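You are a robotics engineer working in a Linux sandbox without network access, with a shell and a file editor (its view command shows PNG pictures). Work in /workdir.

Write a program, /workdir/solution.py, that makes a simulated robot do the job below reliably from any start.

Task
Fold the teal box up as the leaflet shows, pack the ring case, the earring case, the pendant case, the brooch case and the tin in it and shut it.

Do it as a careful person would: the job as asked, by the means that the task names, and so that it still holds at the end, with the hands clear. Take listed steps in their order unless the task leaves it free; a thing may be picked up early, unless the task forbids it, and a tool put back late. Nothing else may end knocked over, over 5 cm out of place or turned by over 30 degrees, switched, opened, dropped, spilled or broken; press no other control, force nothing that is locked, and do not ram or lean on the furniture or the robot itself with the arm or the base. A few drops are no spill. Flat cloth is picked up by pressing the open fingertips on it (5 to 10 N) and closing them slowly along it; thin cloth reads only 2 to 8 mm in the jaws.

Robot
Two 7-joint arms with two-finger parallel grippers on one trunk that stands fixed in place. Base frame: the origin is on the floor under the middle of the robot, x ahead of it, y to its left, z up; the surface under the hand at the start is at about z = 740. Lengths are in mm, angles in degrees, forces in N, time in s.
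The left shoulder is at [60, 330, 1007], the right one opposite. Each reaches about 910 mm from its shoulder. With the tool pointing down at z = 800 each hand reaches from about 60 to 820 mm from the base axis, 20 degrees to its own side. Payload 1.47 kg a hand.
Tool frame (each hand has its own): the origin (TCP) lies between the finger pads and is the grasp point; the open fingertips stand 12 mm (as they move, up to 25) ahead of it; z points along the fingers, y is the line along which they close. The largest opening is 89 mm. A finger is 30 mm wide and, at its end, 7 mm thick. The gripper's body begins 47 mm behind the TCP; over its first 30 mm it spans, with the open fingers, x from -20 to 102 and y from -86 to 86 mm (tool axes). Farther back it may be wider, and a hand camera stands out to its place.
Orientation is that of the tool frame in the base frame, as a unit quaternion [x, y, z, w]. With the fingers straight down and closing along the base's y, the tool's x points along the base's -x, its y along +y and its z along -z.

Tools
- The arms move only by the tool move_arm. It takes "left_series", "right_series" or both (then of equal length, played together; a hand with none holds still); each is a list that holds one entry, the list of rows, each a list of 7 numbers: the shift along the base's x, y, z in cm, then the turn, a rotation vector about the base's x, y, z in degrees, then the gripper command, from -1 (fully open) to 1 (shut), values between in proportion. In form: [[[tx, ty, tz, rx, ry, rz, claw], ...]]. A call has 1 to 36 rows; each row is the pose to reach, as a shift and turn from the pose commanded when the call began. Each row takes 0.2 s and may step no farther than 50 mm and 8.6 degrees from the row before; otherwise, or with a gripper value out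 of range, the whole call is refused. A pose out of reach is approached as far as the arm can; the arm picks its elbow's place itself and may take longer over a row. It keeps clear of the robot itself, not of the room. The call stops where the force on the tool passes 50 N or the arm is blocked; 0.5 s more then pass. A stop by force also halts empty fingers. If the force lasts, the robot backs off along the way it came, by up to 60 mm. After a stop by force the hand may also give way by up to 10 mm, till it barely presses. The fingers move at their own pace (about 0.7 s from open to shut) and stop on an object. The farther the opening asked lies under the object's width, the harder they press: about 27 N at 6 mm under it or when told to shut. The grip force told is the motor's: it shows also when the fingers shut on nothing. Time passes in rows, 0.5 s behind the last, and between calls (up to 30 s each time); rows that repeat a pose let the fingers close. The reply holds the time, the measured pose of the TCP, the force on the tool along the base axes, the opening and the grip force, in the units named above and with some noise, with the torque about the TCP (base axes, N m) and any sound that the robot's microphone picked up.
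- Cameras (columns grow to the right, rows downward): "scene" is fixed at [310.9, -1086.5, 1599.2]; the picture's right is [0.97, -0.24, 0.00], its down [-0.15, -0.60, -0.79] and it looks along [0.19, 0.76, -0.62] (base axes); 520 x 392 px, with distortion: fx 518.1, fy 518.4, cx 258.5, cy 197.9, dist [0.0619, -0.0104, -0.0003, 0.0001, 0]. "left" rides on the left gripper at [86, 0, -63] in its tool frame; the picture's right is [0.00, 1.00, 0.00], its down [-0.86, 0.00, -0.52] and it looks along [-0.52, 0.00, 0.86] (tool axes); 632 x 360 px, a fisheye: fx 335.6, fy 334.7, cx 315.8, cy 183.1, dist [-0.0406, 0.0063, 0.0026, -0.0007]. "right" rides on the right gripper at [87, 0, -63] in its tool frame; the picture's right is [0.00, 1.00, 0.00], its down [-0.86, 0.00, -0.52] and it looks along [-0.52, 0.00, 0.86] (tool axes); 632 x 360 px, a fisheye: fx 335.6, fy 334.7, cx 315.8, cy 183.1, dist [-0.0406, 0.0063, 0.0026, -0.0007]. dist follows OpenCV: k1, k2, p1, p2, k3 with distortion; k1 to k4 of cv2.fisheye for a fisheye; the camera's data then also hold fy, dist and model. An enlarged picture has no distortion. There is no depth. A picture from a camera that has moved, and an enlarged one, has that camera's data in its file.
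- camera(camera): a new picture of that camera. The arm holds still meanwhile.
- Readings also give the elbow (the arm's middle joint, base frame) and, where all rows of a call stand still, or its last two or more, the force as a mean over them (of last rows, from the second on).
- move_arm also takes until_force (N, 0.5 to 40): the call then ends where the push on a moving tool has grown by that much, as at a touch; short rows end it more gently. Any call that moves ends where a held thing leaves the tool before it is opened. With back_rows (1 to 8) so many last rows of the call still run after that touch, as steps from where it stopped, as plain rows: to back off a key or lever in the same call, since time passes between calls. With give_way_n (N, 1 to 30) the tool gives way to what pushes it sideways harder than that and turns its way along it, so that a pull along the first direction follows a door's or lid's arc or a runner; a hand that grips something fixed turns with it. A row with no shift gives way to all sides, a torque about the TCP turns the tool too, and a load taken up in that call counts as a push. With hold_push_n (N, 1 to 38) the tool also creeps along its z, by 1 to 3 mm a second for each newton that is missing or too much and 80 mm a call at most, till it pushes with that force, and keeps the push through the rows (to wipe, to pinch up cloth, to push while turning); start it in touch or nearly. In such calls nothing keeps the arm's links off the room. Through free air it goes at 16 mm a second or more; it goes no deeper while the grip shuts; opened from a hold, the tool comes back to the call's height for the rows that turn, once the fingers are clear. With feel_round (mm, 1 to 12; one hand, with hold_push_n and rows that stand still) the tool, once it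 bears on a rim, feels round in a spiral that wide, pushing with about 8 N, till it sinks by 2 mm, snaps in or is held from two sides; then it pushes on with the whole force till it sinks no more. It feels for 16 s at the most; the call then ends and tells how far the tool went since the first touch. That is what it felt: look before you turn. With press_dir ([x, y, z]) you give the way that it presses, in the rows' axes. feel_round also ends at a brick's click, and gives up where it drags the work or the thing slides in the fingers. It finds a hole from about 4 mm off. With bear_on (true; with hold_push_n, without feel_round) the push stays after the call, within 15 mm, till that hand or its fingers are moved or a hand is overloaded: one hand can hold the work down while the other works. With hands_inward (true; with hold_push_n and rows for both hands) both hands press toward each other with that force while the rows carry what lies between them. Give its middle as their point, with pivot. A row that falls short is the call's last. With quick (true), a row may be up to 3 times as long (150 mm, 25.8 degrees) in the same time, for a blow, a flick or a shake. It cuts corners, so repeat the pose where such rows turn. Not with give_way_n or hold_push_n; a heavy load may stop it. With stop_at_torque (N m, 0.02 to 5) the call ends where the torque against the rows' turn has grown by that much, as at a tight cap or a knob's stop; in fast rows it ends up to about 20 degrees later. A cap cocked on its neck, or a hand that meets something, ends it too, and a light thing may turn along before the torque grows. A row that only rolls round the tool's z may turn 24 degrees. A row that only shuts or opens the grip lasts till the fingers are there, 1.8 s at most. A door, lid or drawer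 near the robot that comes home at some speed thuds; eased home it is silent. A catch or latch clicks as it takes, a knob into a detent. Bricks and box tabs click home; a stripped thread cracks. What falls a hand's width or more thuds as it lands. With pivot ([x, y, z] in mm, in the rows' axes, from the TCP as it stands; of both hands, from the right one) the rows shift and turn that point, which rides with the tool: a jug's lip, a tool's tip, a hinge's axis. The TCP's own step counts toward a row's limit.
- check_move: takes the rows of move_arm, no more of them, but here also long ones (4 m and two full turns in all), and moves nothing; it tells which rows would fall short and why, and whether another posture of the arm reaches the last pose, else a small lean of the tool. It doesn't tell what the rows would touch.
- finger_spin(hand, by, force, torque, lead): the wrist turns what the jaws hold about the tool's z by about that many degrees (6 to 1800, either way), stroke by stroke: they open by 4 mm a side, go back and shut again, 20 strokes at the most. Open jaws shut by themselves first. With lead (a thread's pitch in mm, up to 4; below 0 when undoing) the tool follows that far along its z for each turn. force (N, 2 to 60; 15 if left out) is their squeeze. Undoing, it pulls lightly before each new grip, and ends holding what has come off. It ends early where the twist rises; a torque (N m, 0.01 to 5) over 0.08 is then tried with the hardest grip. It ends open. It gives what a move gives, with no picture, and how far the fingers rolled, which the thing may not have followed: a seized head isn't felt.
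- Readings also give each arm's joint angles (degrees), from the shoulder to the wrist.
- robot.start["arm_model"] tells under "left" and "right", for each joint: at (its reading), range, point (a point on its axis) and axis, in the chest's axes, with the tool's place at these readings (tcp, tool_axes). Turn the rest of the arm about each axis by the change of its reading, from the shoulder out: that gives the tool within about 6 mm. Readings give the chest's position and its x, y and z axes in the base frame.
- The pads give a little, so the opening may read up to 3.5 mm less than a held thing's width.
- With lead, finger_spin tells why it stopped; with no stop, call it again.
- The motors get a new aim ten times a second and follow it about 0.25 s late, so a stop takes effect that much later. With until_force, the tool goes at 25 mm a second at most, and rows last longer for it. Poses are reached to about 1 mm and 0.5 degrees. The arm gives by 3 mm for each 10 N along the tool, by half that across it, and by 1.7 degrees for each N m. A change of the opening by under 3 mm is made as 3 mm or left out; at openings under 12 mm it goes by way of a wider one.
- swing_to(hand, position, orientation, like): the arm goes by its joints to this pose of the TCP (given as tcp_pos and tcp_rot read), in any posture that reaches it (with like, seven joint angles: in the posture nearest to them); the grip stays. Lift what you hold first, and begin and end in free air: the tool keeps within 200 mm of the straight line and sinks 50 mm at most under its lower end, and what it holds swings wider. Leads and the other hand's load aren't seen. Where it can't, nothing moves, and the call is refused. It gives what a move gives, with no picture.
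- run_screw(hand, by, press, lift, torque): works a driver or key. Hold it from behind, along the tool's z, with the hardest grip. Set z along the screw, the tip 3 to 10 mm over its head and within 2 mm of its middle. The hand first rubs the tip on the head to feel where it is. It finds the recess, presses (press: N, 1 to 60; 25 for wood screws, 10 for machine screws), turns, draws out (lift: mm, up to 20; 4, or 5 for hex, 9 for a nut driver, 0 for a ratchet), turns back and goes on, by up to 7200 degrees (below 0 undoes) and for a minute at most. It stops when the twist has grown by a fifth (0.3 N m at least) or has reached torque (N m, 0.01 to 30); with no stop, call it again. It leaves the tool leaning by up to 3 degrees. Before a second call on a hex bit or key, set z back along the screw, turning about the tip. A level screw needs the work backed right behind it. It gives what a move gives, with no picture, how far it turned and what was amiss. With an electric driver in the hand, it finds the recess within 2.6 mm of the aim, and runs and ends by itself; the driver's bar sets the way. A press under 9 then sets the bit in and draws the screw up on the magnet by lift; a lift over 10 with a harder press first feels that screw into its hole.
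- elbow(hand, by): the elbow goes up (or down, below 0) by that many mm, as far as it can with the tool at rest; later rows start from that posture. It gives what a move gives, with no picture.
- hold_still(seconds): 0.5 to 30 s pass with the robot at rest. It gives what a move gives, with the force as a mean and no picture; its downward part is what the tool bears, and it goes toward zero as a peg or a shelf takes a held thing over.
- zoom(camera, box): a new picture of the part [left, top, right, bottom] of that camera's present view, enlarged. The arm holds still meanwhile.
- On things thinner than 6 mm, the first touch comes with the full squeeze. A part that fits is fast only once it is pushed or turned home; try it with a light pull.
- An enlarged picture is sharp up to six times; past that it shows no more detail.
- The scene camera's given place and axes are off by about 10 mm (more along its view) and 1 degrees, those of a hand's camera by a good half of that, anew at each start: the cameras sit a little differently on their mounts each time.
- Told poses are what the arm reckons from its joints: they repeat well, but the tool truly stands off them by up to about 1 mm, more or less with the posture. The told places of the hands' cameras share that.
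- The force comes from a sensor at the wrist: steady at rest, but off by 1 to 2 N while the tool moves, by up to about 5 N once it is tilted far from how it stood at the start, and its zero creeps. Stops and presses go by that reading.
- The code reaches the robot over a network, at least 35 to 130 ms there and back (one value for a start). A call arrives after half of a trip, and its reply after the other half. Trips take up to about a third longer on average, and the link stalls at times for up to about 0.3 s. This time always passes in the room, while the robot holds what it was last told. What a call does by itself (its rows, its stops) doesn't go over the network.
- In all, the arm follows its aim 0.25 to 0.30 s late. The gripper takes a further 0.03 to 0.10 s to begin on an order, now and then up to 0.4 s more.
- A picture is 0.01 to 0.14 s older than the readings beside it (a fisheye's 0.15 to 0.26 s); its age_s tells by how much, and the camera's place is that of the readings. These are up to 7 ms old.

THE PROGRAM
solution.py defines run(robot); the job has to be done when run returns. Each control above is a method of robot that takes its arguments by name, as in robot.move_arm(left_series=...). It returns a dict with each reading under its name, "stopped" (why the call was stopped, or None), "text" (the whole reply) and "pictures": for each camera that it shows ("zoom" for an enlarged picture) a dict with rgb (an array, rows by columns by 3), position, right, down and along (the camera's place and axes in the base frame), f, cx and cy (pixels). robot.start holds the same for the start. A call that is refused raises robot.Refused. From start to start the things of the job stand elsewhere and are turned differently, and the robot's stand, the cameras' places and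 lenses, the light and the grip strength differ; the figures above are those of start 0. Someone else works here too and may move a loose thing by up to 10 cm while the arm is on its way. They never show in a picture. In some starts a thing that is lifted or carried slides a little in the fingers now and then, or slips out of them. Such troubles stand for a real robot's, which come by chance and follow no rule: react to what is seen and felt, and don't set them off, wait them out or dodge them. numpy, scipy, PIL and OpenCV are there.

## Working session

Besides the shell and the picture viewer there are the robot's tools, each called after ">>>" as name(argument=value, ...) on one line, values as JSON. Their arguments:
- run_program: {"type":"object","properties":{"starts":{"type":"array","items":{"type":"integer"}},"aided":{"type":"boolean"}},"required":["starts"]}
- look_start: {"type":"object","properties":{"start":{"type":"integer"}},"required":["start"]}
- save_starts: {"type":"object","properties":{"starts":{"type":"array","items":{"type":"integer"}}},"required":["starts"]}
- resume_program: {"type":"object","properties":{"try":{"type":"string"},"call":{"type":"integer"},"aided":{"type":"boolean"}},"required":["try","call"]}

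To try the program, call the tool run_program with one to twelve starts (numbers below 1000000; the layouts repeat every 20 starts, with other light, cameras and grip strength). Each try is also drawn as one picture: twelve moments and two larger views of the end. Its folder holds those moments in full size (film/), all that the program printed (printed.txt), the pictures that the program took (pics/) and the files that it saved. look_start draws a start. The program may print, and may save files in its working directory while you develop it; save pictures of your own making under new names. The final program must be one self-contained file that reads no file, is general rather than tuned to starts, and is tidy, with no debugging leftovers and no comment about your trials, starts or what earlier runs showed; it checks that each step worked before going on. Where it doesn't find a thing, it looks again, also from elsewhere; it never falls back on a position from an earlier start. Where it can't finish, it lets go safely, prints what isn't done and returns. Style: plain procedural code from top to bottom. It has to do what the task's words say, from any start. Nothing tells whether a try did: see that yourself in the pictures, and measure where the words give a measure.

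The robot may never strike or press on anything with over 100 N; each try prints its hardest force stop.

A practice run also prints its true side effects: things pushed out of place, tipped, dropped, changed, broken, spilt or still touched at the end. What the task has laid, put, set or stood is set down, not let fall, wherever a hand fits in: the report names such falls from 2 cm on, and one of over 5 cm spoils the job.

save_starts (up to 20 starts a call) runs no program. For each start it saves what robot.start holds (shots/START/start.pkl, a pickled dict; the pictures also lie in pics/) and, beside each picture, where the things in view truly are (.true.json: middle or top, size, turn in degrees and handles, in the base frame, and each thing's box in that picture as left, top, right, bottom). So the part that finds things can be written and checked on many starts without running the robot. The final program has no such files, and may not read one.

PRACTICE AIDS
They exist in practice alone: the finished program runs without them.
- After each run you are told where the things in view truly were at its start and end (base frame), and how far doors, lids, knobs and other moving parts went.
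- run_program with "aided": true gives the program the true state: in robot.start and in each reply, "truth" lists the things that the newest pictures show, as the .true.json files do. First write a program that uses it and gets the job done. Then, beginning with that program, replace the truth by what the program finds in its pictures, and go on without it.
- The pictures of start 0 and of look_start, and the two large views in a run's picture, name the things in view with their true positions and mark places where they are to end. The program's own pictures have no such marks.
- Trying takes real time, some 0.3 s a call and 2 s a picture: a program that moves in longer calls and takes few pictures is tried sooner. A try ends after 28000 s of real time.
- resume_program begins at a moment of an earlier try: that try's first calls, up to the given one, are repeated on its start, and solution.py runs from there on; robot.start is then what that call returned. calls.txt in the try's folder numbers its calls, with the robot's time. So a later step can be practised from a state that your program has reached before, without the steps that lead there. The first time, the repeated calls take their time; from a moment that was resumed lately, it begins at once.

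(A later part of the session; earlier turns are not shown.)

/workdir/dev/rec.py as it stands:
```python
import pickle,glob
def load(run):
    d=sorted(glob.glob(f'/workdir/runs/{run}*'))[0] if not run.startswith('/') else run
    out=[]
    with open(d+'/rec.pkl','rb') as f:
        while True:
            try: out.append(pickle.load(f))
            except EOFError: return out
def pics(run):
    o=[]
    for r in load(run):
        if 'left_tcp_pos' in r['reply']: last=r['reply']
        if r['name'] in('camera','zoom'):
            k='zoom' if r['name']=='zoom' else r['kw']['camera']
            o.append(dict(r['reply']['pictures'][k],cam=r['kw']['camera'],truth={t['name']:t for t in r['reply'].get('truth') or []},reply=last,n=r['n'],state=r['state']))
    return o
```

```bash
cd /workdir && cat src/c_vision.py && cat dev/hook.py dev/s1.py dev/tv.py /tmp/t8.py
```

```text
# ---------------------------------------------------------------- seeing

TIP_FROM_CAMERA = vec(0, 18.2, 112)     # the end of the shut fingers, in a hand camera's axes

WOOD_HUE = 0.17 - 0.38j                 # a hue is log(red / green) + 1j * log(blue / green)
HUES = {"wood": 0, "teal": -0.75 + 0.35j, "ring case": 0.25 + 0.85j, "earring case": 0.55 + 0.38j,
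        "pendant case": -0.28 + 0.68j, "brooch case": -0.15 + 0.33j, "tin": -0.42j}     # less the wood's
SIZES = {"ring case": (46, 46, 32), "earring case": (55, 42, 26), "pendant case": (70, 46, 26),
         "brooch case": (50, 50, 28), "tin": (47, 47, 24)}
TIN_LID = 8                             # below its yellow lid the tin mirrors the table


def colours(rgb):
    return cv2.GaussianBlur(rgb.astype(np.float32), (0, 0), 0.7).transpose(2, 0, 1)


def grow(mask, radius):
    return cv2.dilate(mask.astype(np.uint8), cv2.getStructuringElement(cv2.MORPH_ELLIPSE, (2 * radius + 1,) * 2)) > 0


def distance_to(mask):
    return cv2.distanceTransform((~mask).astype(np.uint8), cv2.DIST_L2, cv2.DIST_MASK_PRECISE)


def read_picture(hand, picture):
    """Sort the pixels by colour. "edge" and "rim" are signed distances from the card's edge and from
    the bare ground's, in pictures of twice the size."""
    view = dict(picture, hand=hand, axes=np.column_stack([picture[key] for key in ("right", "down", "along")]))
    r, g, b = colours(cv2.resize(picture["rgb"], None, fx=2, fy=2, interpolation=cv2.INTER_CUBIC)).clip(0) + 3
    hue = np.log(r / g) + 1j * np.log(b / g)
    plain = (abs(hue - WOOD_HUE) < 0.2) & (g > 45)
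    hue -= np.median(hue[plain].real) + 1j * np.median(hue[plain].imag) if plain.sum() > 5000 else WOOD_HUE
    kind = np.argmin([abs(hue - known) for known in HUES.values()], axis=0)
    masks = {name: kind == index for index, name in enumerate(HUES)}
    masks["wood"] &= (abs(hue) < 0.13) & (g > 35) & (g > 0.5 * cv2.dilate(g * masks["wood"], np.ones((41, 41))))
    teal = masks["teal"] = (hue.real < -0.4) & grow(~grow(~masks["teal"] | (hue.real > -0.6), 1), 5)
    to_ground = distance_to(grow(~grow(~masks["wood"], 1), 6) & ~teal)
    view["edge"] = np.where(teal, 0.5 - to_ground, distance_to(teal) - 0.5) / 2
    view["edge"][to_ground > distance_to(~teal) + 2] = np.nan
    ground = ~grow(~grow(masks["wood"] | teal, 2), 2)
    blobs = cv2.connectedComponents(np.pad(np.uint8(~ground), 1, constant_values=1))[1]
    masks["brooch case"] &= (blobs != blobs[0, 0])[1:-1, 1:-1]
    view["rim"] = np.where(ground, distance_to(~ground) - 0.5, 0.5 - distance_to(ground)) / 2
    return {**view, **{name: mask[::2, ::2] for name, mask in masks.items()}}


def look(hand):
    return read_picture(hand, command("camera", camera=hand)["pictures"][hand])


def camera_pose(view, mount):
    """The camera's place and axes, put right by the shift and turn found for its mount."""
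    return view["position"] + view["axes"] @ mount[:3], view["axes"] @ turn(mount[3:])


def project(view, points, mount=None):
    place, axes = camera_pose(view, S["mount"][view["hand"]] if mount is None else mount)
    x, y, z = np.moveaxis((points - place) @ axes, -1, 0)
    radius = np.hypot(x, y) + 1e-9
    angle = np.arctan2(radius, z)
    scale = angle * np.polyval([*view["dist"][::-1], 1], np.minimum(angle, 1.4) ** 2) / radius
    return np.stack([view["cx"] + view["f"] * x * scale, view["cy"] + view["fy"] * y * scale], axis=-1)


def sample(image, pixels, outside=0.0):
    return map_coordinates(image, np.moveaxis(pixels, -1, 0)[::-1], float, order=1, cval=outside)


def panel_pixels(view, pose, angles, mount=None):
    """Each panel's rim in the picture, on the face that is turned to the camera."""
    faces = []
    for name, (R, shift_) in panel_frames(angles).items():
        points = to_base(RIMS[name] @ R.T + shift_, pose)
        normal = box_axes(pose[2]) @ R[:, 2]
        faces.append(points + normal * CARD / 2 * np.sign(normal @ (view["position"] - points[0])))
    return project(view, np.vstack(faces), mount)


def silhouette(view, pixels):
    mask = np.zeros(view["teal"].shape, np.uint8)
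    for face in np.split(pixels, np.cumsum([len(points) for points in RIMS.values()])[:-1]):
        cv2.fillPoly(mask, [np.round(face * 8).astype(np.int32)], 1, shift=3)
    return mask > 0


def fingertip_pixel(views):
    """Where the shut fingers end in the pictures of one hand: they are what stays dark in all of them."""
    bright = np.max([colours(view["rgb"]).mean(axis=0) for view in views], axis=0)[160:300, 250:380]
    dark = bright < np.median(bright[-10:, 50:80]) + 35
    top = np.flatnonzero(dark.sum(axis=1) < 18).max(initial=0) + 1
    return vec(250 + np.nonzero(dark[top + 4:top + 14])[1].mean(), 159.5 + top)


def fit_box(views, slack, tips=(), scales=(12, 6, 3, 2, 1, 1)):
    """Lay the model's outline on the card's edges in the pictures.

    Refines the box's pose and the folds named in slack (name: degrees that it may be off); with tips
    (for each hand a view and its fingertip's pixel) also the cameras' mounts.
    Returns the share of the visible outline that lies on an edge.
    """
    start = np.r_[S["box"], [S["angles"][name] for name in slack], S["mount"]["left"], S["mount"]["right"]]
    spread = np.r_[20, 20, 5, list(slack.values()), [5, 5, 5, 0.6, 0.6, 0.6] * len(tips)]

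    def unpack(x):
        return x[:3], {**S["angles"], **dict(zip(slack, x[3:]))}, {"left": x[-12:-6], "right": x[-6:]}

    def outline(x):
        pose, angles, mounts = unpack(x)
        return [panel_pixels(view, pose, angles, mounts[view["hand"]]) for view in views]

    def misses(x, outer):
        mounts = unpack(x)[2]
        return np.concatenate(
            [project(view, view["position"] + view["axes"] @ TIP_FROM_CAMERA, mounts[view["hand"]]) - pixel
             for view, pixel in tips] +
            [sample(view["edge"], 2 * pixels[chosen] + 0.5, np.nan)
             for view, pixels, chosen in zip(views, outline(x), outer)])

    x = start.copy()
    steps = np.eye(len(x))[:len(spread)] * np.clip(spread / 8, 0.1, 0.5)[:, None]
    steps[2] /= 3
    for scale in scales:
        outer = [sample(grow(~grow(silhouette(view, pixels), 2), 3), pixels) > 0.2
                 for view, pixels in zip(views, outline(x))]
        miss = misses(x, outer)
        slopes = np.column_stack([(misses(x + step, outer) - misses(x - step, outer)) / (2 * step.sum())
                                  for step in steps])
        seen = np.isfinite(miss + slopes.sum(axis=1))
        miss, slopes = miss[seen], slopes[seen]
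        weights = 0.5 / (1 + (miss / scale) ** 2) ** 2
        weights[:2 * len(tips)] = 10
        x[:len(spread)] -= np.linalg.solve(slopes.T * weights @ slopes + np.diag(spread ** -2.0),
                                           slopes.T * weights @ miss + (x - start)[:len(spread)] / spread ** 2)
    S["box"], S["angles"], S["mount"] = unpack(x)
    return np.sum(abs(miss) < 2) / max(len(miss), 30)


def search_box(views, reach, turns):
    """Coarse search round the present pose for the one that puts most card on teal and least on wood."""
    points = np.vstack([(0.85 * RIMS[name][::5] + 0.15 * RIMS[name].mean(axis=0)) @ R.T + shift_
                        for name, (R, shift_) in panel_frames(S["angles"]).items()])
    span = np.arange(-reach, reach + 1, 12.0)
    shifts = vec(*[(x, y, 0) for x in span for y in span])
    best = (-np.inf,)
    for yaw in S["box"][2] + turns:
        placed = to_base(points, (*S["box"][:2], yaw)) + shifts[:, None]
        score = sum(sample(view["teal"] - 2.0 * view["wood"], project(view, placed)).sum(axis=1) for view in views)
        best = max(best, (score.max(), *(S["box"][:2] + shifts[score.argmax(), :2]), yaw))
    S["box"] = vec(*best[1:])


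def table_map(views, key, height=0.0):
    """In how many of the views each cell of the table shows this kind of pixel."""
    return sum(sample(view[key], project(view, CELLS + UP * height)) > 0.5 for view in views)


def find_blank(views):
    """Find the flat blank, and with it how the hand cameras sit on their mounts."""
    count, blobs, sizes, _ = cv2.connectedComponentsWithStats((table_map(views, "teal") > 0).astype(np.uint8))
    if count < 2:
        return False
    blank = CELLS[blobs == 1 + sizes[1:, cv2.CC_STAT_AREA].argmax()]
    S["mirror"], S["box"] = 1, vec(*blank.mean(axis=0)[:2], 0)
    search_box(views, 84, np.arange(0, 360, 8))
    if abs(wrap(S["box"][2])) > 90:
        S["mirror"] = -1
    S["box"][2] = wrap(2 * S["box"][2]) / 2
    fit_box(views, {}, scales=(20, 12, 8))
    own = [[view for view in views if view["hand"] == hand] for hand in SIDE]
    return fit_box(views, {}, [(group[0], fingertip_pixel(group)) for group in own]) > 0.7


def item_outline(name, size):
    """Points round a thing's foot and the outward normals there, as complex numbers."""
    if name == "tin":
        normals = np.exp(2j * np.pi * np.arange(24) / 24)
        return normals * size[0] / 2, normals
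    normals = np.repeat([1, 1j, -1, -1j], 6)
    points = normals * (1 + 1j * np.tile(np.linspace(-0.75, 0.75, 6), 4))
    return (points.real * size[0] + 1j * points.imag * size[1]) / 2, normals


def item_match(views, name, size, poses, floor, blur):
    """For each pose (x, y, yaw), in how many views' worth the thing's outline lies on the ground's rim."""
    points, normals = item_outline(name, size)
    spin = np.exp(1j * np.radians(poses[:, 2:]))
    points, normals = points * spin + poses[:, :1] + 1j * poses[:, 1:2], normals * spin
    total = 0
    for view in views:
        facing = ((complex(*view["position"][:2]) - points) / normals).real > 0
        heights = floor + np.where(facing, size[2] - TIN_LID if name == "tin" else 0, size[2])
        pixels = project(view, np.stack([points.real, points.imag, heights], axis=-1))
        total += np.mean(1 / (1 + (sample(view["rim"], 2 * pixels + 0.5, 99) / blur) ** 4), axis=1)
    return total


def find_item(views, name, where, floor=TABLE):
    """Look for a thing on the cells marked in where. Returns how well it fits and its pose."""
    size = SIZES[name]
    coloured = cv2.blur(np.float32(table_map(views, name, floor - TABLE + size[2]) * where), (7, 7))
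    best = 0, None
    for _ in range(4):
        seed = CELLS[np.unravel_index(coloured.argmax(), coloured.shape)]
        if coloured.max() < 0.4:
            break
        coloured[np.linalg.norm(CELLS - seed, axis=-1) < 45] = 0
        pose = vec(*seed[:2], 0)
        for step, spin, turns, blur in ((6, 15, 6, 5), (2, 4, 4, 3), (0.6, 1.2, 4, 2)):
            poses = pose + np.mgrid[-4:5, -4:5, -turns:turns + 1].reshape(3, -1).T * (step, step, spin)
            match = item_match(views, name, size, poses, floor, blur)
            pose = poses[match.argmax()]
        if match.max() > best[0]:
            best = match.max(), pose
    return best


def footprint(pose=None, names=PANELS):
    """The cells of the table that these panels of the box cover."""
    mask, frames = np.zeros(CELLS.shape[:2], np.uint8), panel_frames(S["angles"])
    for name in names:
        R, shift_ = frames[name]
        cv2.fillPoly(mask, [cell_of(to_base(RIMS[name] @ R.T + shift_, pose))[:, ::-1].round().astype(np.int32)], 1)
    return mask > 0


def cell_of(points):
    return (points[..., :2] - CELLS[0, 0, :2]) / CELL


def map_table(views):
    """Note where the table is, and which of its cells hold something other than the box."""
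    bare = (table_map(views, "wood") > 0) | grow(footprint(), 2)
    _, blobs, sizes, _ = cv2.connectedComponentsWithStats(np.uint8(~grow(~bare, 3)))
    top = (blobs == 1 + sizes[1:, cv2.CC_STAT_AREA].argmax()) & ~footprint()
    S["table"] = cv2.fillConvexPoly(np.zeros(top.shape, np.uint8), cv2.convexHull(cv2.findNonZero(np.uint8(top))), 1) > 0
    S["taken"] = ~bare & (S["table"] | (CELLS[..., 0] > S["box"][0]))



# ======== dev harness
import pickle as _pk, builtins as _bi
np.set_printoptions(suppress=True,linewidth=200,precision=1)
def log(*a):
    with open('log.txt','a') as f: f.write(' '.join(str(x) for x in a)+'\n')
_command=command; _N=[0]
def command(name,**kw):
    aim=dict(S['aim']); r=_command(name,**kw); _N[0]+=1
    rec=dict(n=_N[0],name=name,kw=kw,aim=aim,reply=r,state={k:v for k,v in S.items() if k in('box','angles','mount','table','hands')})
    if name not in('camera','zoom'): rec['reply']={k:v for k,v in r.items() if k!='pictures'}
    with open('rec.pkl','ab') as f: _pk.dump(rec,f)
    if r.get('stopped') or 'heard' in r['text']: log('   call',_N[0],'t',r['time'],(r.get('stopped') or '')[:60],[l for l in r['text'].split('\n') if 'heard' in l])
    return r
def run(robot):
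    S.update(robot=robot,reply=robot.start,zero={}); S['aim']={h:(*measured(h),opening(h)) for h in SIDE}
    move_hands({h:[(vec(*measured(h)[0][:2],1090),None,0)] for h in SIDE},step=40)
    for h,s in SIDE.items(): swing(h,vec(400,s*330,1100),frame(-UP,(0,-s,0))); log(h,S['reply'][h+'_joint angles'])
    for h,s in SIDE.items():
        command('camera',camera=h)
        for p,x in (((330,s*130),(-1,-s*.3,0)),((540,s*130),(1,0,0)),((480,s*260),(0,s,0))):
            swing(h,vec(*p,1080),frame(-UP,x)); move(h,(None,None,None)); log(h,S['reply'][h+'_joint angles'],measured(h)[0]-S['aim'][h][0])
            command('camera',camera=h)
    command('camera',camera='scene')
import sys,glob,time; sys.path.insert(0,'/workdir/dev')
from rec import *
for f in sorted(glob.glob('/workdir/src/*.py')): exec(compile(open(f).read(),f,'exec'))
np.set_printoptions(suppress=True,linewidth=200,precision=2)
def fresh(): S.update(mount={h:np.zeros(6) for h in SIDE},angles={n:0.0 for n in list(PANELS)[1:]},mirror=1)
def true_box(T):
    b=T['teal box']; a=b['yaw']-180
    ws=[t for n,t in T.items() if n in('teal box lid','teal box inner wall','teal box lid flap') and abs(t['now'])<1]
    return vec(*b['centre'][:2],wrap(2*a)/2)
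def overlay(view,sc=1):
    im=np.ascontiguousarray(view['rgb'][:,:,::-1]); im=cv2.resize(im,None,fx=sc,fy=sc)
    for p in panel_pixels(view,S['box'],S['angles']): 
        if np.abs(p).max()<3000: cv2.circle(im,tuple(np.round(((p+.5)*sc-.5)*8).astype(int).tolist()),6,(0,0,255),-1,cv2.LINE_AA,3)
    return im
def mont(ims,cols,name='m'):
    while len(ims)%cols: ims.append(ims[0]*0)
    cv2.imwrite(f'/workdir/v/{name}.png',np.vstack([np.hstack(ims[i:i+cols]) for i in range(0,len(ims),cols)]))
def true_flat(T):
    """precise pose from the many rounded pivots of a flat blank"""
    piv={'front wall':(0,81.5),'wall top':(0,139.8),'inner wall':(0,146.5),'back wall':(0,-81.5),'lid':(0,-139.6),'lid flap':(0,-292.7),'left side':(101.5,0),'right side':(-101.5,0),
     'left front ear':(131,78.3),'right front ear':(-131,78.3),'left back ear':(131,-78.3),'right back ear':(-131,-78.3)}
    A=[(0,0)];Bp=[T['teal box']['centre'][:2]]
    for n,p in piv.items():
        t=T.get('teal box '+n)
        if t and abs(t['now'])<2: A.append(p);Bp.append(t['pivot'][:2])
    A=np.array(A)@[1,1j];Bp=np.array(Bp)@[1,1j]; r=np.sum((Bp-Bp.mean())*np.conj(A-A.mean())); r/=abs(r); o=Bp.mean()-r*A.mean()
    return vec(o.real,o.imag,wrap(2*np.degrees(np.angle(r)))/2)
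def survey_pics(s):
    return pics([d for r in('039','040','041') for d in glob.glob(f'/workdir/runs/{r}_start{s}')][0])
def survey(s):
    import os
    P=survey_pics(s); fresh(); V=[read_picture(p['cam'],p) for p in P[:8]]; T={}
    for p in P: T.update(p['truth'])
    f=f'/tmp/sv{s}.pkl'
    if os.path.exists(f): S.update(pickle.load(open(f,'rb')))
    else:
        ok=find_blank(V); print(s,ok,S['box']-true_flat(T),fit_box(V,{},scales=(1,))); pickle.dump({k:S[k] for k in('box','mount','mirror')},open(f,'wb'))
    return V,T
exec(open('/workdir/dev/tv.py').read())
ims=[]
for s in range(20):
    V,T=survey(s); map_table(V); o=[]; t0=time.time()
    im=np.zeros((*CELLS.shape[:2],3),np.uint8); im[S['table']]=(90,160,200); im[footprint()]=(150,150,0); im[S['taken']]=(40,40,140)
    for n in SIZES:
        q,p=find_item(V,n,S['table']); t=T[n]
        per=90 if SIZES[n][0]==SIZES[n][1] else 180
        o.append(f"{q:.1f}/{np.linalg.norm(p[:2]-t['centre'][:2]):.1f}/{(p[2]-t['yaw']+per/2)%per-per/2:.0f}" if q else '--')
        cv2.circle(im,tuple(cell_of(vec(*t['centre']))[::-1].round().astype(int).tolist()),2,(255,255,255),-1)
    print('   ',s,*o,round(time.time()-t0,1)); im=np.ascontiguousarray(im[::-1,::-1]); cv2.putText(im,str(s),(2,220),0,.6,(255,255,255)); ims.append(im)
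mont(ims,4)
```

```bash
cd /workdir && for f in lib0 lib1 lib2 lib3 e12 e13 e16; do echo "#### $f"; cat dev/$f.py; done
```

```text
#### lib0
import numpy as np, cv2, pickle
from scipy.spatial.transform import Rotation as Rot
S={}
H=('left','right')
def init(robot):
    S['robot']=robot; S['r']=robot.start; S['log']=[]
    S['cmd']={h:meas(h) for h in H}
    S['claw']={h:(-1.0 if robot.start[h+'_finger_gap']>85 else 1.0) for h in H}
def meas(h):
    r=S['r']; return np.array(r[h+'_tcp_pos'],float),Rot.from_quat(r[h+'_tcp_rot']).as_matrix()
def unit(v):
    v=np.array(v,float); return v/np.linalg.norm(v)
def rot(axis,deg): return Rot.from_rotvec(unit(axis)*np.radians(deg)).as_matrix()
def frame(z,x):
    z=unit(z); x=np.array(x,float); x=unit(x-z*(x@z)); return np.column_stack([x,np.cross(z,x),z])
DOWN=frame([0,0,-1],[-1,0,0])
def report(tag=''):
    r=S['r']
    print(f"[{tag}] t={r['time']} stop={r['stopped']}",*[f"| {h[0]} p={r[h+'_tcp_pos']} F={r[h+'_contact_force']} gap={r[h+'_finger_gap']}" for h in H])
def move(left=None,right=None,step=40,turn=7,tag=None,**kw):
    """lists of (pos,R,claw[,nrows]) waypoints, same length"""
    W={h:w for h,w in (('left',left),('right',right)) if w is not None}
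    W={h:([w] if isinstance(w,tuple) else w) for h,w in W.items()}
    n=len(next(iter(W.values())))
    rows={h:[] for h in W}; cur={h:(*S['cmd'][h],S['claw'][h]) for h in W}
    for i in range(n):
        k=1; tgt={}
        for h in W:
            w=W[h][i]; p0,R0,c0=cur[h]
            p=p0 if w[0] is None else np.array(w[0],float); R=R0 if w[1] is None else w[1]; c=c0 if w[2] is None else w[2]
            tgt[h]=(p,R,c)
            k=max(k,int(np.ceil(np.linalg.norm(p-p0)/step-1e-6)),int(np.ceil(np.degrees(Rot.from_matrix(R@R0.T).magnitude())/turn-1e-6)),w[3] if len(w)>3 else 1)
        for h in W:
            p0,R0,c0=cur[h]; p,R,c=tgt[h]; rv=Rot.from_matrix(R@R0.T).as_rotvec()
            for j in range(1,k+1): rows[h].append((p0+(p-p0)*j/k,Rot.from_rotvec(rv*j/k).as_matrix()@R0,c))
            cur[h]=tgt[h]
    N=len(next(iter(rows.values())))
    for a in range(0,N,36):
        args={}
        for h in W:
            p0,R0=S['cmd'][h]
            args[h+'_series']=[[[*map(float,(p-p0)/10),*map(float,np.degrees(Rot.from_matrix(R@R0.T).as_rotvec())),float(c)] for p,R,c in rows[h][a:a+36]]]
        r=S['r']=S['robot'].move_arm(**args,**kw)
        for h in W:
            p,R,c=rows[h][a:a+36][-1]; S['claw'][h]=c
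            S['cmd'][h]=meas(h) if (r['stopped'] or kw.get('hold_push_n') or kw.get('give_way_n')) else (p,R)
            if len(rows[h])>1 and np.allclose(rows[h][-1][0],rows[h][-2][0]) and a+36>=N and np.linalg.norm(meas(h)[0]-S['cmd'][h][0])>3.5+np.linalg.norm(r[h+'_contact_force']):
                print('   RESYNC',h,(meas(h)[0]-S['cmd'][h][0]).round(1),r[h+'_contact_force']); S['cmd'][h]=meas(h)
        for ln in r['text'].split('\n'):
            if not ln.startswith(('time','left_','right_','chest','left joints','right joints','stops so','stopped in')) and ln.strip(): print('   TXT',ln[:200])
        if 'out of reach' in r['text'] or 'passed its limit' in (r['stopped'] or ''): raise RuntimeError(r['text'][:200])
        if r['stopped']: break
    if tag is not None: report(tag)
    return r
def shot(cam,name=None,box=None):
    r=S['robot'].camera(camera=cam) if box is None else S['robot'].zoom(camera=cam,box=[int(b) for b in box])
    p=r['pictures'][cam if box is None else 'zoom']
    if name:
        cv2.imwrite(name+'.png',p['rgb'][:,:,::-1]); pickle.dump((p,{k:v for k,v in S['r'].items() if k!='pictures'},r.get('truth')),open(name+'.pkl','wb'))
    S['truth']=r.get('truth')
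    return p
def project(p,X):
    X=np.atleast_2d(X)-p['position']; x,y,z=X@p['right'],X@p['down'],X@p['along']
    if p.get('model')=='fisheye':
        r=np.hypot(x,y)+1e-9; t=np.arctan2(r,z); k=p['dist']; d=t*(1+k[0]*t**2+k[1]*t**4+k[2]*t**6+k[3]*t**8)
        u,v=x/r*d,y/r*d
    else:
        u,v=x/z,y/z
        if 'dist' in p:
            k=p['dist']; r2=u*u+v*v; f=1+k[0]*r2+k[1]*r2**2+k[4]*r2**3
            u,v=u*f+2*k[2]*u*v+k[3]*(r2+2*u*u),v*f+k[2]*(r2+2*v*v)+2*k[3]*u*v
    return np.column_stack([p['cx']+p['f']*u,p['cy']+p.get('fy',p['f'])*v])
def zoom_at(cam,p,X,half,name=None):
    u,v=project(p,X)[0]; h,w=p['rgb'].shape[:2]; hy=half*h/w
    u=np.clip(u,half,w-half); v=np.clip(v,hy,h-hy)
    return shot(cam,name,[u-half,v-hy,u+half,v+hy])
def look_pose(campos,target,xhint):
    """tool pose that puts the hand camera at campos looking at target; tool x leans toward xhint"""
    A=frame(np.array(target,float)-campos,xhint)
    R=A@frame([-0.517,0,0.856],[1,0,0]).T
    return np.array(campos,float)-R@[86,0,-63],R
def truth():
    return {t['name']:t for t in (S.get('truth') or S['r'].get('truth') or [])}
#### lib1
JP=np.array([[0,0,0],[0,0,0],[0,0,293],[52.5,0,293],[-25,0,635.5],[-25,0,635.5],[-101,0,732.5],[-101,0,882.3]],float)
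JR=np.array([[-175,175],[-116,118],[-175,175],[-3,181],[-175,175],[-95,178],[-175,175]],float)
SG={'left':1,'right':-1}
def fk(h,q):
    R=np.eye(3); p=np.array([60,330.*SG[h],1007]); P=[];A=[];Rs=[]
    for i in range(7):
        a=np.array([0,1.,0]) if i%2 else np.array([0,0,-1.*SG[h]])
        P.append(p);A.append(R@a); R=R@rot(a,q[i]); Rs.append(R); p=p+R@(JP[i+1]-JP[i])
    return p,R@np.diag([-1.,-1,1]),np.array(P),np.array(A),Rs
def ik(h,pos,R,q0,j3=None,it=80):
    q=np.array(q0,float)
    for _ in range(it):
        p,Rq,P,A,_r=fk(h,q)
        e=np.r_[pos-p,300*Rot.from_matrix(R@Rq.T).as_rotvec()]
        J=np.vstack([np.cross(A,p-P).T,300*A.T])
        if j3 is not None:
            J=np.vstack([J,[0,0,100,0,0,0,0]]); e=np.r_[e,100*np.radians(j3-q[2])]
        if np.abs(e).max()<.05: break
        d=np.degrees(J.T@np.linalg.solve(J@J.T+25*np.eye(len(e)),e))
        q=np.clip(q+d*min(1,20/np.abs(d).max()),JR[:,0],JR[:,1])
    return q,np.abs(e[:6]).max()
def posture(h,pos,R,j3=0):
    best=None
    d=np.array(pos)-R[:,2]*200-[60,330*SG[h],0]
    for j7 in (-140,-50,50,140):
        q,e=ik(h,np.array(pos,float),R,[-SG[h]*np.degrees(np.arctan2(d[1],d[0])),0,j3,120,0,65,j7],j3)
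        c=e+max(0,abs(q[6])-150)*.01+abs(q[4])*.001
        if best is None or c<best[0]: best=(c,q,e)
    return best[1],best[2]
def swing(h,pos,R,j3=0,tag=None):
    q,e=posture(h,pos,R,j3)
    S['r']=S['robot'].swing_to(hand=h,position=[float(x) for x in pos],orientation=[float(x) for x in Rot.from_matrix(R).as_quat()],like=[float(x) for x in q])
    S['cmd'][h]=(np.array(pos,float),R)
    if tag: report(tag); print('   want',q.round(0),round(e,1),'got',S['r'][h+'_joint angles'],S['r'][h+'_elbow'])
Z=np.array([0,0,1.])
def setbox():
    T=truth(); b=T['teal box']
    a=np.radians(b['yaw']-180)
    ws=[t for n,t in T.items() if n in('teal box lid','teal box inner wall','teal box lid flap') and abs(t['now'])<1]
    if ws:
        w=max(ws,key=lambda t:np.linalg.norm(np.subtract(t['centre'],b['centre']))); d=np.subtract(w['centre'],b['centre'])*(1 if 'inner' in w['name'] else -1)
        a=np.arctan2(-d[0],d[1])
    S['O']=np.array([*b['centre'][:2],740.]); S['U']=np.array([np.cos(a),np.sin(a),0]); S['V']=np.array([-np.sin(a),np.cos(a),0])
def B(u,v,z): return S['O']+u*S['U']+v*S['V']+z*Z
def D(u,v,z): return u*S['U']+v*S['V']+z*Z
def loc(X,d=False):
    X=np.array(X)-(0 if d else S['O']); return np.array([X@S['U'],X@S['V'],X[2]])
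def angles(tag='',cam='scene',name=None):
    shot(cam,name); T=truth()
    print('  ANG',tag,{n[9:]:t['now'] for n,t in T.items() if 'now' in t and abs(t['now'])>.4},T.get('teal box',{}).get('centre'),T.get('teal box',{}).get('yaw'),'tilt',T.get('teal box',{}).get('tilt'))
def rep(h,tag=''):
    r=S['r']; print(f"[{tag}] t={r['time']} {h[0]} tcp={loc(r[h+'_tcp_pos']).round(1)} F={loc(r[h+'_contact_force'],1).round(1)} gap={r[h+'_finger_gap']}",r['stopped'] or '')
def snap(name,X=None,half=75):
    zoom_at('scene',S['robot'].start['pictures']['scene'] if 'scene' in S['robot'].start.get('pictures',{}) else S.setdefault('sc',None) or S.__setitem__('sc',shot('scene')) or S['sc'],B(0,0,30) if X is None else X,half,name)
    T=truth()
    print('  ANG',name,{n[9:]:t['now'] for n,t in T.items() if 'now' in t and abs(t['now'])>.4},T.get('teal box',{}).get('centre'),T.get('teal box',{}).get('yaw'),'tilt',T.get('teal box',{}).get('tilt'))
def print(*a,**k):
    with open('log.txt','a') as f: f.write(' '.join(str(x) for x in a)+'\n')
def mf(h): return np.array(S['r'].get(h+'_mean force',S['r'][h+'_contact_force']))
def rep(h,tag=''):
    r=S['r']; print(f"[{tag}] t={r['time']} {h[0]} tcp={loc(r[h+'_tcp_pos']).round(1)} F={loc(mf(h)-S.get('F0'+h,0),1).round(1)} gap={r[h+'_finger_gap']}",(r['stopped'] or '')[:70])
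def go(h,p,R=None,c=None,n=1,settle=2,**kw):
    return move(**{h:[(p,R,c,n)]+[(None,None,None,settle)]*(settle>0)},**kw)
def zero(h):
    move(**{h:[(None,None,None,3)]}); S['F0'+h]=mf(h)
def force(h): return mf(h)-S.get('F0'+h,0)
np.set_printoptions(suppress=True,linewidth=200)
#### lib2
FH,BH='left','right'
def gap_of(c): return 44.45*(1-c)
def claw_of(g): return 1-g/44.45
def reach(g): return -30+np.sqrt(55**2-(g/2-8.6)**2)
def tip(h):
    p,R=meas(h); return loc(p+reach(S['r'][h+'_finger_gap'])*R[:,2])
def Fl(h): return loc(force(h),1)
def tool(z,x): return frame(D(*z),D(*x))
def at(t,R,g=0,n=1): return (B(*t)-reach(g)*R[:,2],R,claw_of(g),n)
def to(h,*w,**kw): return move(**{h:list(w)},**kw)
STILL=(None,None,None,2)
def nudge(h,d,settle=2): return go(h,S['cmd'][h][0]+D(*d),settle=settle)
def down(h,t,R,g=0,f=8):
    r=to(h,at(t,R,g),until_force=f,step=5)
    if r['stopped']: rep(h,'DOWN STOPPED')
    return not r['stopped']
def resync():
    shot('scene'); setbox(); b=truth()['teal box']; print('  box',b['centre'],b['yaw'],b['tilt'])
def state(tag=''):
    T={}
    for c in ('scene','left','right'): shot(c); T.update(truth())
    print('  STATE',tag,{n[9:]:t['now'] for n,t in T.items() if 'now' in t and abs(t['now'])>.9},T['teal box']['centre'],T['teal box']['yaw'],T['teal box']['tilt'])
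def tr(name):
    for c in ('scene','left','right'):
        shot(c); T=truth()
        if 'teal box '+name in T: return T['teal box '+name]['now']
def lean(h,u,v,R,lat=(0,0),N=35):
    low=3+np.abs(R[2,:2])@[15,7]
    to(h,at((u,v,95),R)); to(h,at((u,v,low+20),R),step=20); down(h,(u,v,low+2),R); zero(h)
    for want in (5,14,24,N,N,N):
        F=Fl(h); e=np.array([*(np.array(lat)*want/N-F[:2]),want-F[2]])
        if want==N and np.abs(e).max()<3: break
        nudge(h,-e*[.6,.6,.35]-[0,0,2*(F[2]<1)])
    rep(h,'lean')
def unlean(h,up=90):
    p,R=meas(h); to(h,(p+Z*2,R,None,3),(p+Z*up,R,None))
def cs(a): return np.cos(np.radians(a)),np.sin(np.radians(a))
def seat(h,hinge,out,L,R,N):
    """fingertip on the table, pushing on the free edge"""
    p=hinge+out*(L+12); p[2]=0
    to(h,at(p+[0,0,tip(h)[2]],R),at(p+[0,0,14],R),step=20); down(h,p+[0,0,2],R); zero(h)
    for i in range(8):
        nudge(h,(0,0,-1.2))
        if Fl(h)[2]>1.5: break
    for i in range(12):
        F=Fl(h); n=F@out
        if n>N-1.5: break
        nudge(h,-out*np.clip((N-n)*.6,1,5)+[0,0,.25*(F[2]-2)])
    rep(h,'seat')
def lift(h,out,L,a0,a1,N,T=4):
    e=lambda a:out*cs(a)[0]+Z*cs(a)[1]
    C=np.array([.65,.65,.3]); p0=S['cmd'][h][0]; F0=Fl(h); c0=tip(h)
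    to(h,*[(p0+D(*(L*(e(a)-e(a0))-C*(N*e(a)-T*min(1,(a-a0)/15)*e(a+90)-F0))),None,None) for a in np.linspace(a0,a1,7)[1:]],STILL)
    r=tip(h)-c0+L*e(a0); a=np.degrees(np.arctan2(r[2],r@out)); F=Fl(h)
    print(f'  lift a={a:.1f} r={np.linalg.norm(r):.1f} N={F@e(a):.1f} T={-F@e(a+90):.1f}')
    return a,np.linalg.norm(F)
def letgo(h,out,d=30):
    p,_=meas(h); to(h,(p+D(*out)*3,None,None,1),(p+D(*out)*d,None,None,3))
def side(h,su,R,name,dwell=0):
    out=np.array([su,0,0.]); hinge=np.array([su*101.5,(30 if h==FH else -30),1.5])
    to(h,at(hinge+out*70+Z*60,R))
    seat(h,hinge,out,58,R,14); lift(h,out,58,0,36,14); print('   ',tr(name)); letgo(h,out,22); a0=tr(name); print('  rest',a0)
    seat(h,hinge,out,58,R,7); c=tip(h); a,f=lift(h,out,58,a0,60,7); print('   ',tr(name))
    r=50
    def P(a):
        c,s=cs(a); return hinge+out*((58 if a<90 else r)*c+1.5*s+7)+Z*(58*s-8 if a<90 else r*s-1.5*c)
    to(h,*[at(P(a),R) for a in np.arange(68,124,7.5)],at(P(123),R),STILL); print('  over',Fl(h).round(1),tr(name))
    if dwell: S['r']=S['robot'].hold_still(seconds=dwell); print('  dwell',Fl(h).round(1))
    to(h,at(P(105),R),at(P(90)+Z*3,R),at(P(90)+out*40+Z*8,R),at(P(90)+out*40+Z*50,R),step=15); print('  rest',tr(name))
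def ear(h,su,sv,R,name):
    P=lambda u,v,z=30:at((su*u,sv*(78.3+v),z),R)
    to(h,P(150,45,100)); down(h,(su*150,sv*123.3,30),R); zero(h)
    for u,v in ((90,45),(72,32),(68,12),(70,-12),(74,-24)):
        to(h,P(u,v),STILL,step=10); print('  ear',u,v,Fl(h).round(1),tr(name),tr(name.split()[0]+' side'))
    to(h,P(68,10),P(62,50),P(62,50,100),step=15); print('  rest',tr(name))
def raw(h,tag=''):
    r=S['r']; R=meas(h)[1]
    print(f"  {tag} tip={tip(h).round(1)} cmdtip={loc(S['cmd'][h][0]+reach(r[h+'_finger_gap'])*S['cmd'][h][1][:,2]).round(1)} F={loc(mf(h),1).round(1)} M={loc(r[h+'_moment'],1).round(2)} gap={r[h+'_finger_gap']} q={np.round(r[h+'_joint angles']).astype(int).tolist()}")
def allang(tag='',cams=('scene','left','right')):
    T={}
    for c in cams: shot(c); T.update(truth())
    ab=lambda n:''.join(w[0] for w in n[9:].split())
    b=T.get('teal box')
    print('   A',tag,' '.join(f"{ab(n)}={t['now']:.0f}" for n,t in sorted(T.items()) if 'now' in t and abs(t['now'])>.9),*( (loc(b['centre'])[:2].round(0),b['yaw'],b['tilt']) if b else ()))
    return {ab(n):t['now'] for n,t in T.items() if 'now' in t}
def free(h,up=90):
    p,R=meas(h); to(h,(S['cmd'][h][0]+Z*30,R,None,4),(None,None,None,3)); S['cmd'][h]=meas(h); to(h,(meas(h)[0]+Z*(up-20),R,None),STILL)
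#### lib3
def side(h,su,R,name,fmax=14):
    out=np.array([su,0,0.]); hinge=np.array([su*101.5,(35 if h==FH else -35),1.5])
    to(h,at(hinge+out*70+Z*100,R),at(hinge+out*70+Z*60,R))
    seat(h,hinge,out,58,R,14); lift(h,out,58,0,36,14); letgo(h,out,22)
    seat(h,hinge,out,58,R,7); a,f=lift(h,out,58,12,60,7)
    r=50
    def P(a):
        c,s=cs(a); return hinge+out*((58 if a<90 else r)*c+1.5*s+7)+Z*(58*s-8 if a<90 else r*s-1.5*c)
    to(h,*[at(P(a),R) for a in np.arange(68,140,7.5)],at(P(142),R),STILL)
    for a in np.arange(146,175,4):
        c,s=cs(a); n=Fl(h)@(out*s-Z*c); print('  over',a-4,n.round(1),Fl(h).round(1),tr(name))
        if n>fmax: break
        to(h,at(P(a),R),STILL)
    to(h,*[at(P(b),R) for b in np.arange(a-10,85,-9)],at(P(90)+Z*3+out*15,R),at(P(90)+out*40+Z*8,R),at(P(90)+out*40+Z*50,R),step=15); allang('side rest')
def ear(h,su,sv,lean_,name):
    R=tool((np.tan(np.radians(lean_)),-sv*.3,-1),(0,sv,0))
    P=lambda u,v,z=14:at((su*u,sv*(78.3+v),z),R)
    to(h,P(146,62,100),P(146,62,70)); down(h,(su*146,sv*140.3,14),R); zero(h)
    for w in (((108,62),),((95,60),),((84,54),(74,45),(66,33),(62,15)),((66,-8),(72,-26))):
        to(h,*[P(*p) for p in w],STILL,step=10); print('  ear',w[-1],Fl(h).round(1),tr(name),tr(name.split()[0]+' side'))
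    to(h,P(64,0),P(60,30),P(56,50),P(56,50,100),step=12); print('  rest',tr(name),tr(name.split()[0]+' side'))
PROF=np.array([[0,0],[-7,0],[-14,10],[-14,40.]])
def pad(phi,th,r):
    """(v,z) of the leading finger's pad corner when it bears on the inner wall"""
    wt=np.interp(th,[0,60,110,180],[0,13,20,90])
    T=np.array([81.5,1.5])+58.3*np.array(cs(phi))+6.7*np.array(cs(phi+wt))
    a=phi+th; e=np.array(cs(a)); n=np.array([e[1],-e[0]])
    if a<90: return T+57*e+1.5*n+[14,-13]
    k=np.argmin(PROF@n); return T+r*e+n*(1.5-PROF[k]@n)-e*(np.array([-4,0])@e)
def frontup(h):
    R=tool((0,.05,-1),(1,0,0)); out=np.array([0,1.,0]); hinge=np.array([0,145,1.5])
    to(h,at((0,215,110),R),at(hinge+out*70+Z*60,R))
    seat(h,hinge,out,58.5,R,16); lift(h,out,58.5,0,40,16,5); letgo(h,out,22)
    seat(h,hinge,out,58.5,R,8); lift(h,out,58.5,12,60,8,5)
    R=tool((0,0,-1),(1,0,0))
    to(h,*[at((0,*pad(phi,60,47)),R) for phi in np.arange(8,86,7)],STILL); rep(h,'front up'); allang()
def a1(tag=''):
    shot('scene'); T=truth(); g=lambda n:T.get('teal box '+n,{}).get('now',np.nan)
    fw,wt,iw=g('front wall'),g('wall top'),g('inner wall')
    P=np.array([81.5,1.5])+58.3*np.array(cs(fw))+6.7*np.array(cs(fw+wt))+59.5*np.array(cs(fw+wt+iw))
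    print('    ',tag,fw,wt,iw,'tab',P.round(1),g('left side'),g('right side'),T.get('teal box',{}).get('tilt'))
#### e12
def run(robot):
    init(robot); setbox()
    RF=tool((0,-.3,-1),(0,1,0)); RB=tool((0,.3,-1),(0,-1,0))
    VF=tool((0,0,-1),(0,1,0)); VB=tool((0,0,-1),(0,-1,0))
    swing(FH,B(0,150,200),RF,0); swing(BH,B(0,-60,200),RB,0)
    move(left=(None,None,1,4),right=(None,None,1,4))
    lean(BH,-20,-55,RB,lat=(-7,0)); resync()
    side(FH,1,tool((.1,0,-1),(0,1,0)),'left side')
    to(FH,at((100,150,110),RF)); unlean(BH); to(BH,at((-100,-100,110),VB))
    lean(FH,20,55,RF,lat=(7,0)); resync()
    side(BH,-1,tool((-.05,0,-1),(0,-1,0)),'right side'); resync()
    ear(BH,-1,-1,0,'right back ear')
    ear(BH,1,-1,5,'left back ear')
    to(BH,at((0,-150,110),RB)); unlean(FH); to(FH,at((0,150,110),RF))
    lean(BH,0,-40,RB,lat=(0,-8)); resync()
    ear(FH,1,1,0,'left front ear')
    ear(FH,-1,1,0,'right front ear')
    frontup(FH); h=FH; R=tool((0,0,-1),(1,0,0))
    for i,(phi,th,r) in enumerate([(90,62,47),(90,75,46),(90,90,45),(90,105,43),(90,120,41),(90,135,39),(90,150,38),(90,165,38),(90,180,38)]):
        v,z=pad(phi,th,r); g=0 if th<70 else 85-v-(4 if th==180 else 0)
        to(h,at((0,v+g/2,z),R,g,3),STILL); rep(h,f'{phi} {th}'); allang()
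        if np.linalg.norm(Fl(h))>30: break
#### e13
def run(robot):
    init(robot); setbox(); resync(); h=FH; R=tool((0,0,-1),(1,0,0))
    for i,(phi,th,r,b) in enumerate([(90,62,47,0),(90,75,46,98),(90,90,45,98),(90,105,44,98),(90,118,43,96),(90,130,42,88),(90,142,41,85),(90,154,40,84),(90,166,40,83),(90,180,40,82),(90,180,40,80)]):
        v,z=pad(phi,th,r); g=0 if th<70 else b-v
        if i==10: v+=4; g=0
        to(h,at((0,v+g/2,z),R,g,3),STILL); rep(h,f'{phi} {th} {v:.0f} {z:.0f} {g:.0f}'); allang()
        if np.linalg.norm(Fl(h))>30: break
    to(h,(None,None,claw_of(30),4)); to(h,(S['cmd'][h][0]+Z*90,None,None)); allang('end')
#### e16
def run(robot):
    init(robot); setbox(); resync(); h=FH
    free(BH); to(BH,at((-70,-120,150),tool((0,.3,-1),(0,-1,0))))
    R=tool((0,0,-1),(0,1,0))
    to(h,(None,None,1,4),at((0,77,110),R),at((0,77,80),R),STILL); zero(h); down(h,(0,77,66),R,f=5)
    for i in range(16):
        F=Fl(h); nudge(h,(.6*F[0],.6*F[1],-2.0)); rep(h,f'{i}'); a1()
        if Fl(h)[2]>44: break
    print(S['r']['text'])
    nudge(h,(0,0,30)); a1('up'); nudge(h,(0,60,100)); a1('end'); snap('a',B(0,60,30),50); shot('left','l')
```

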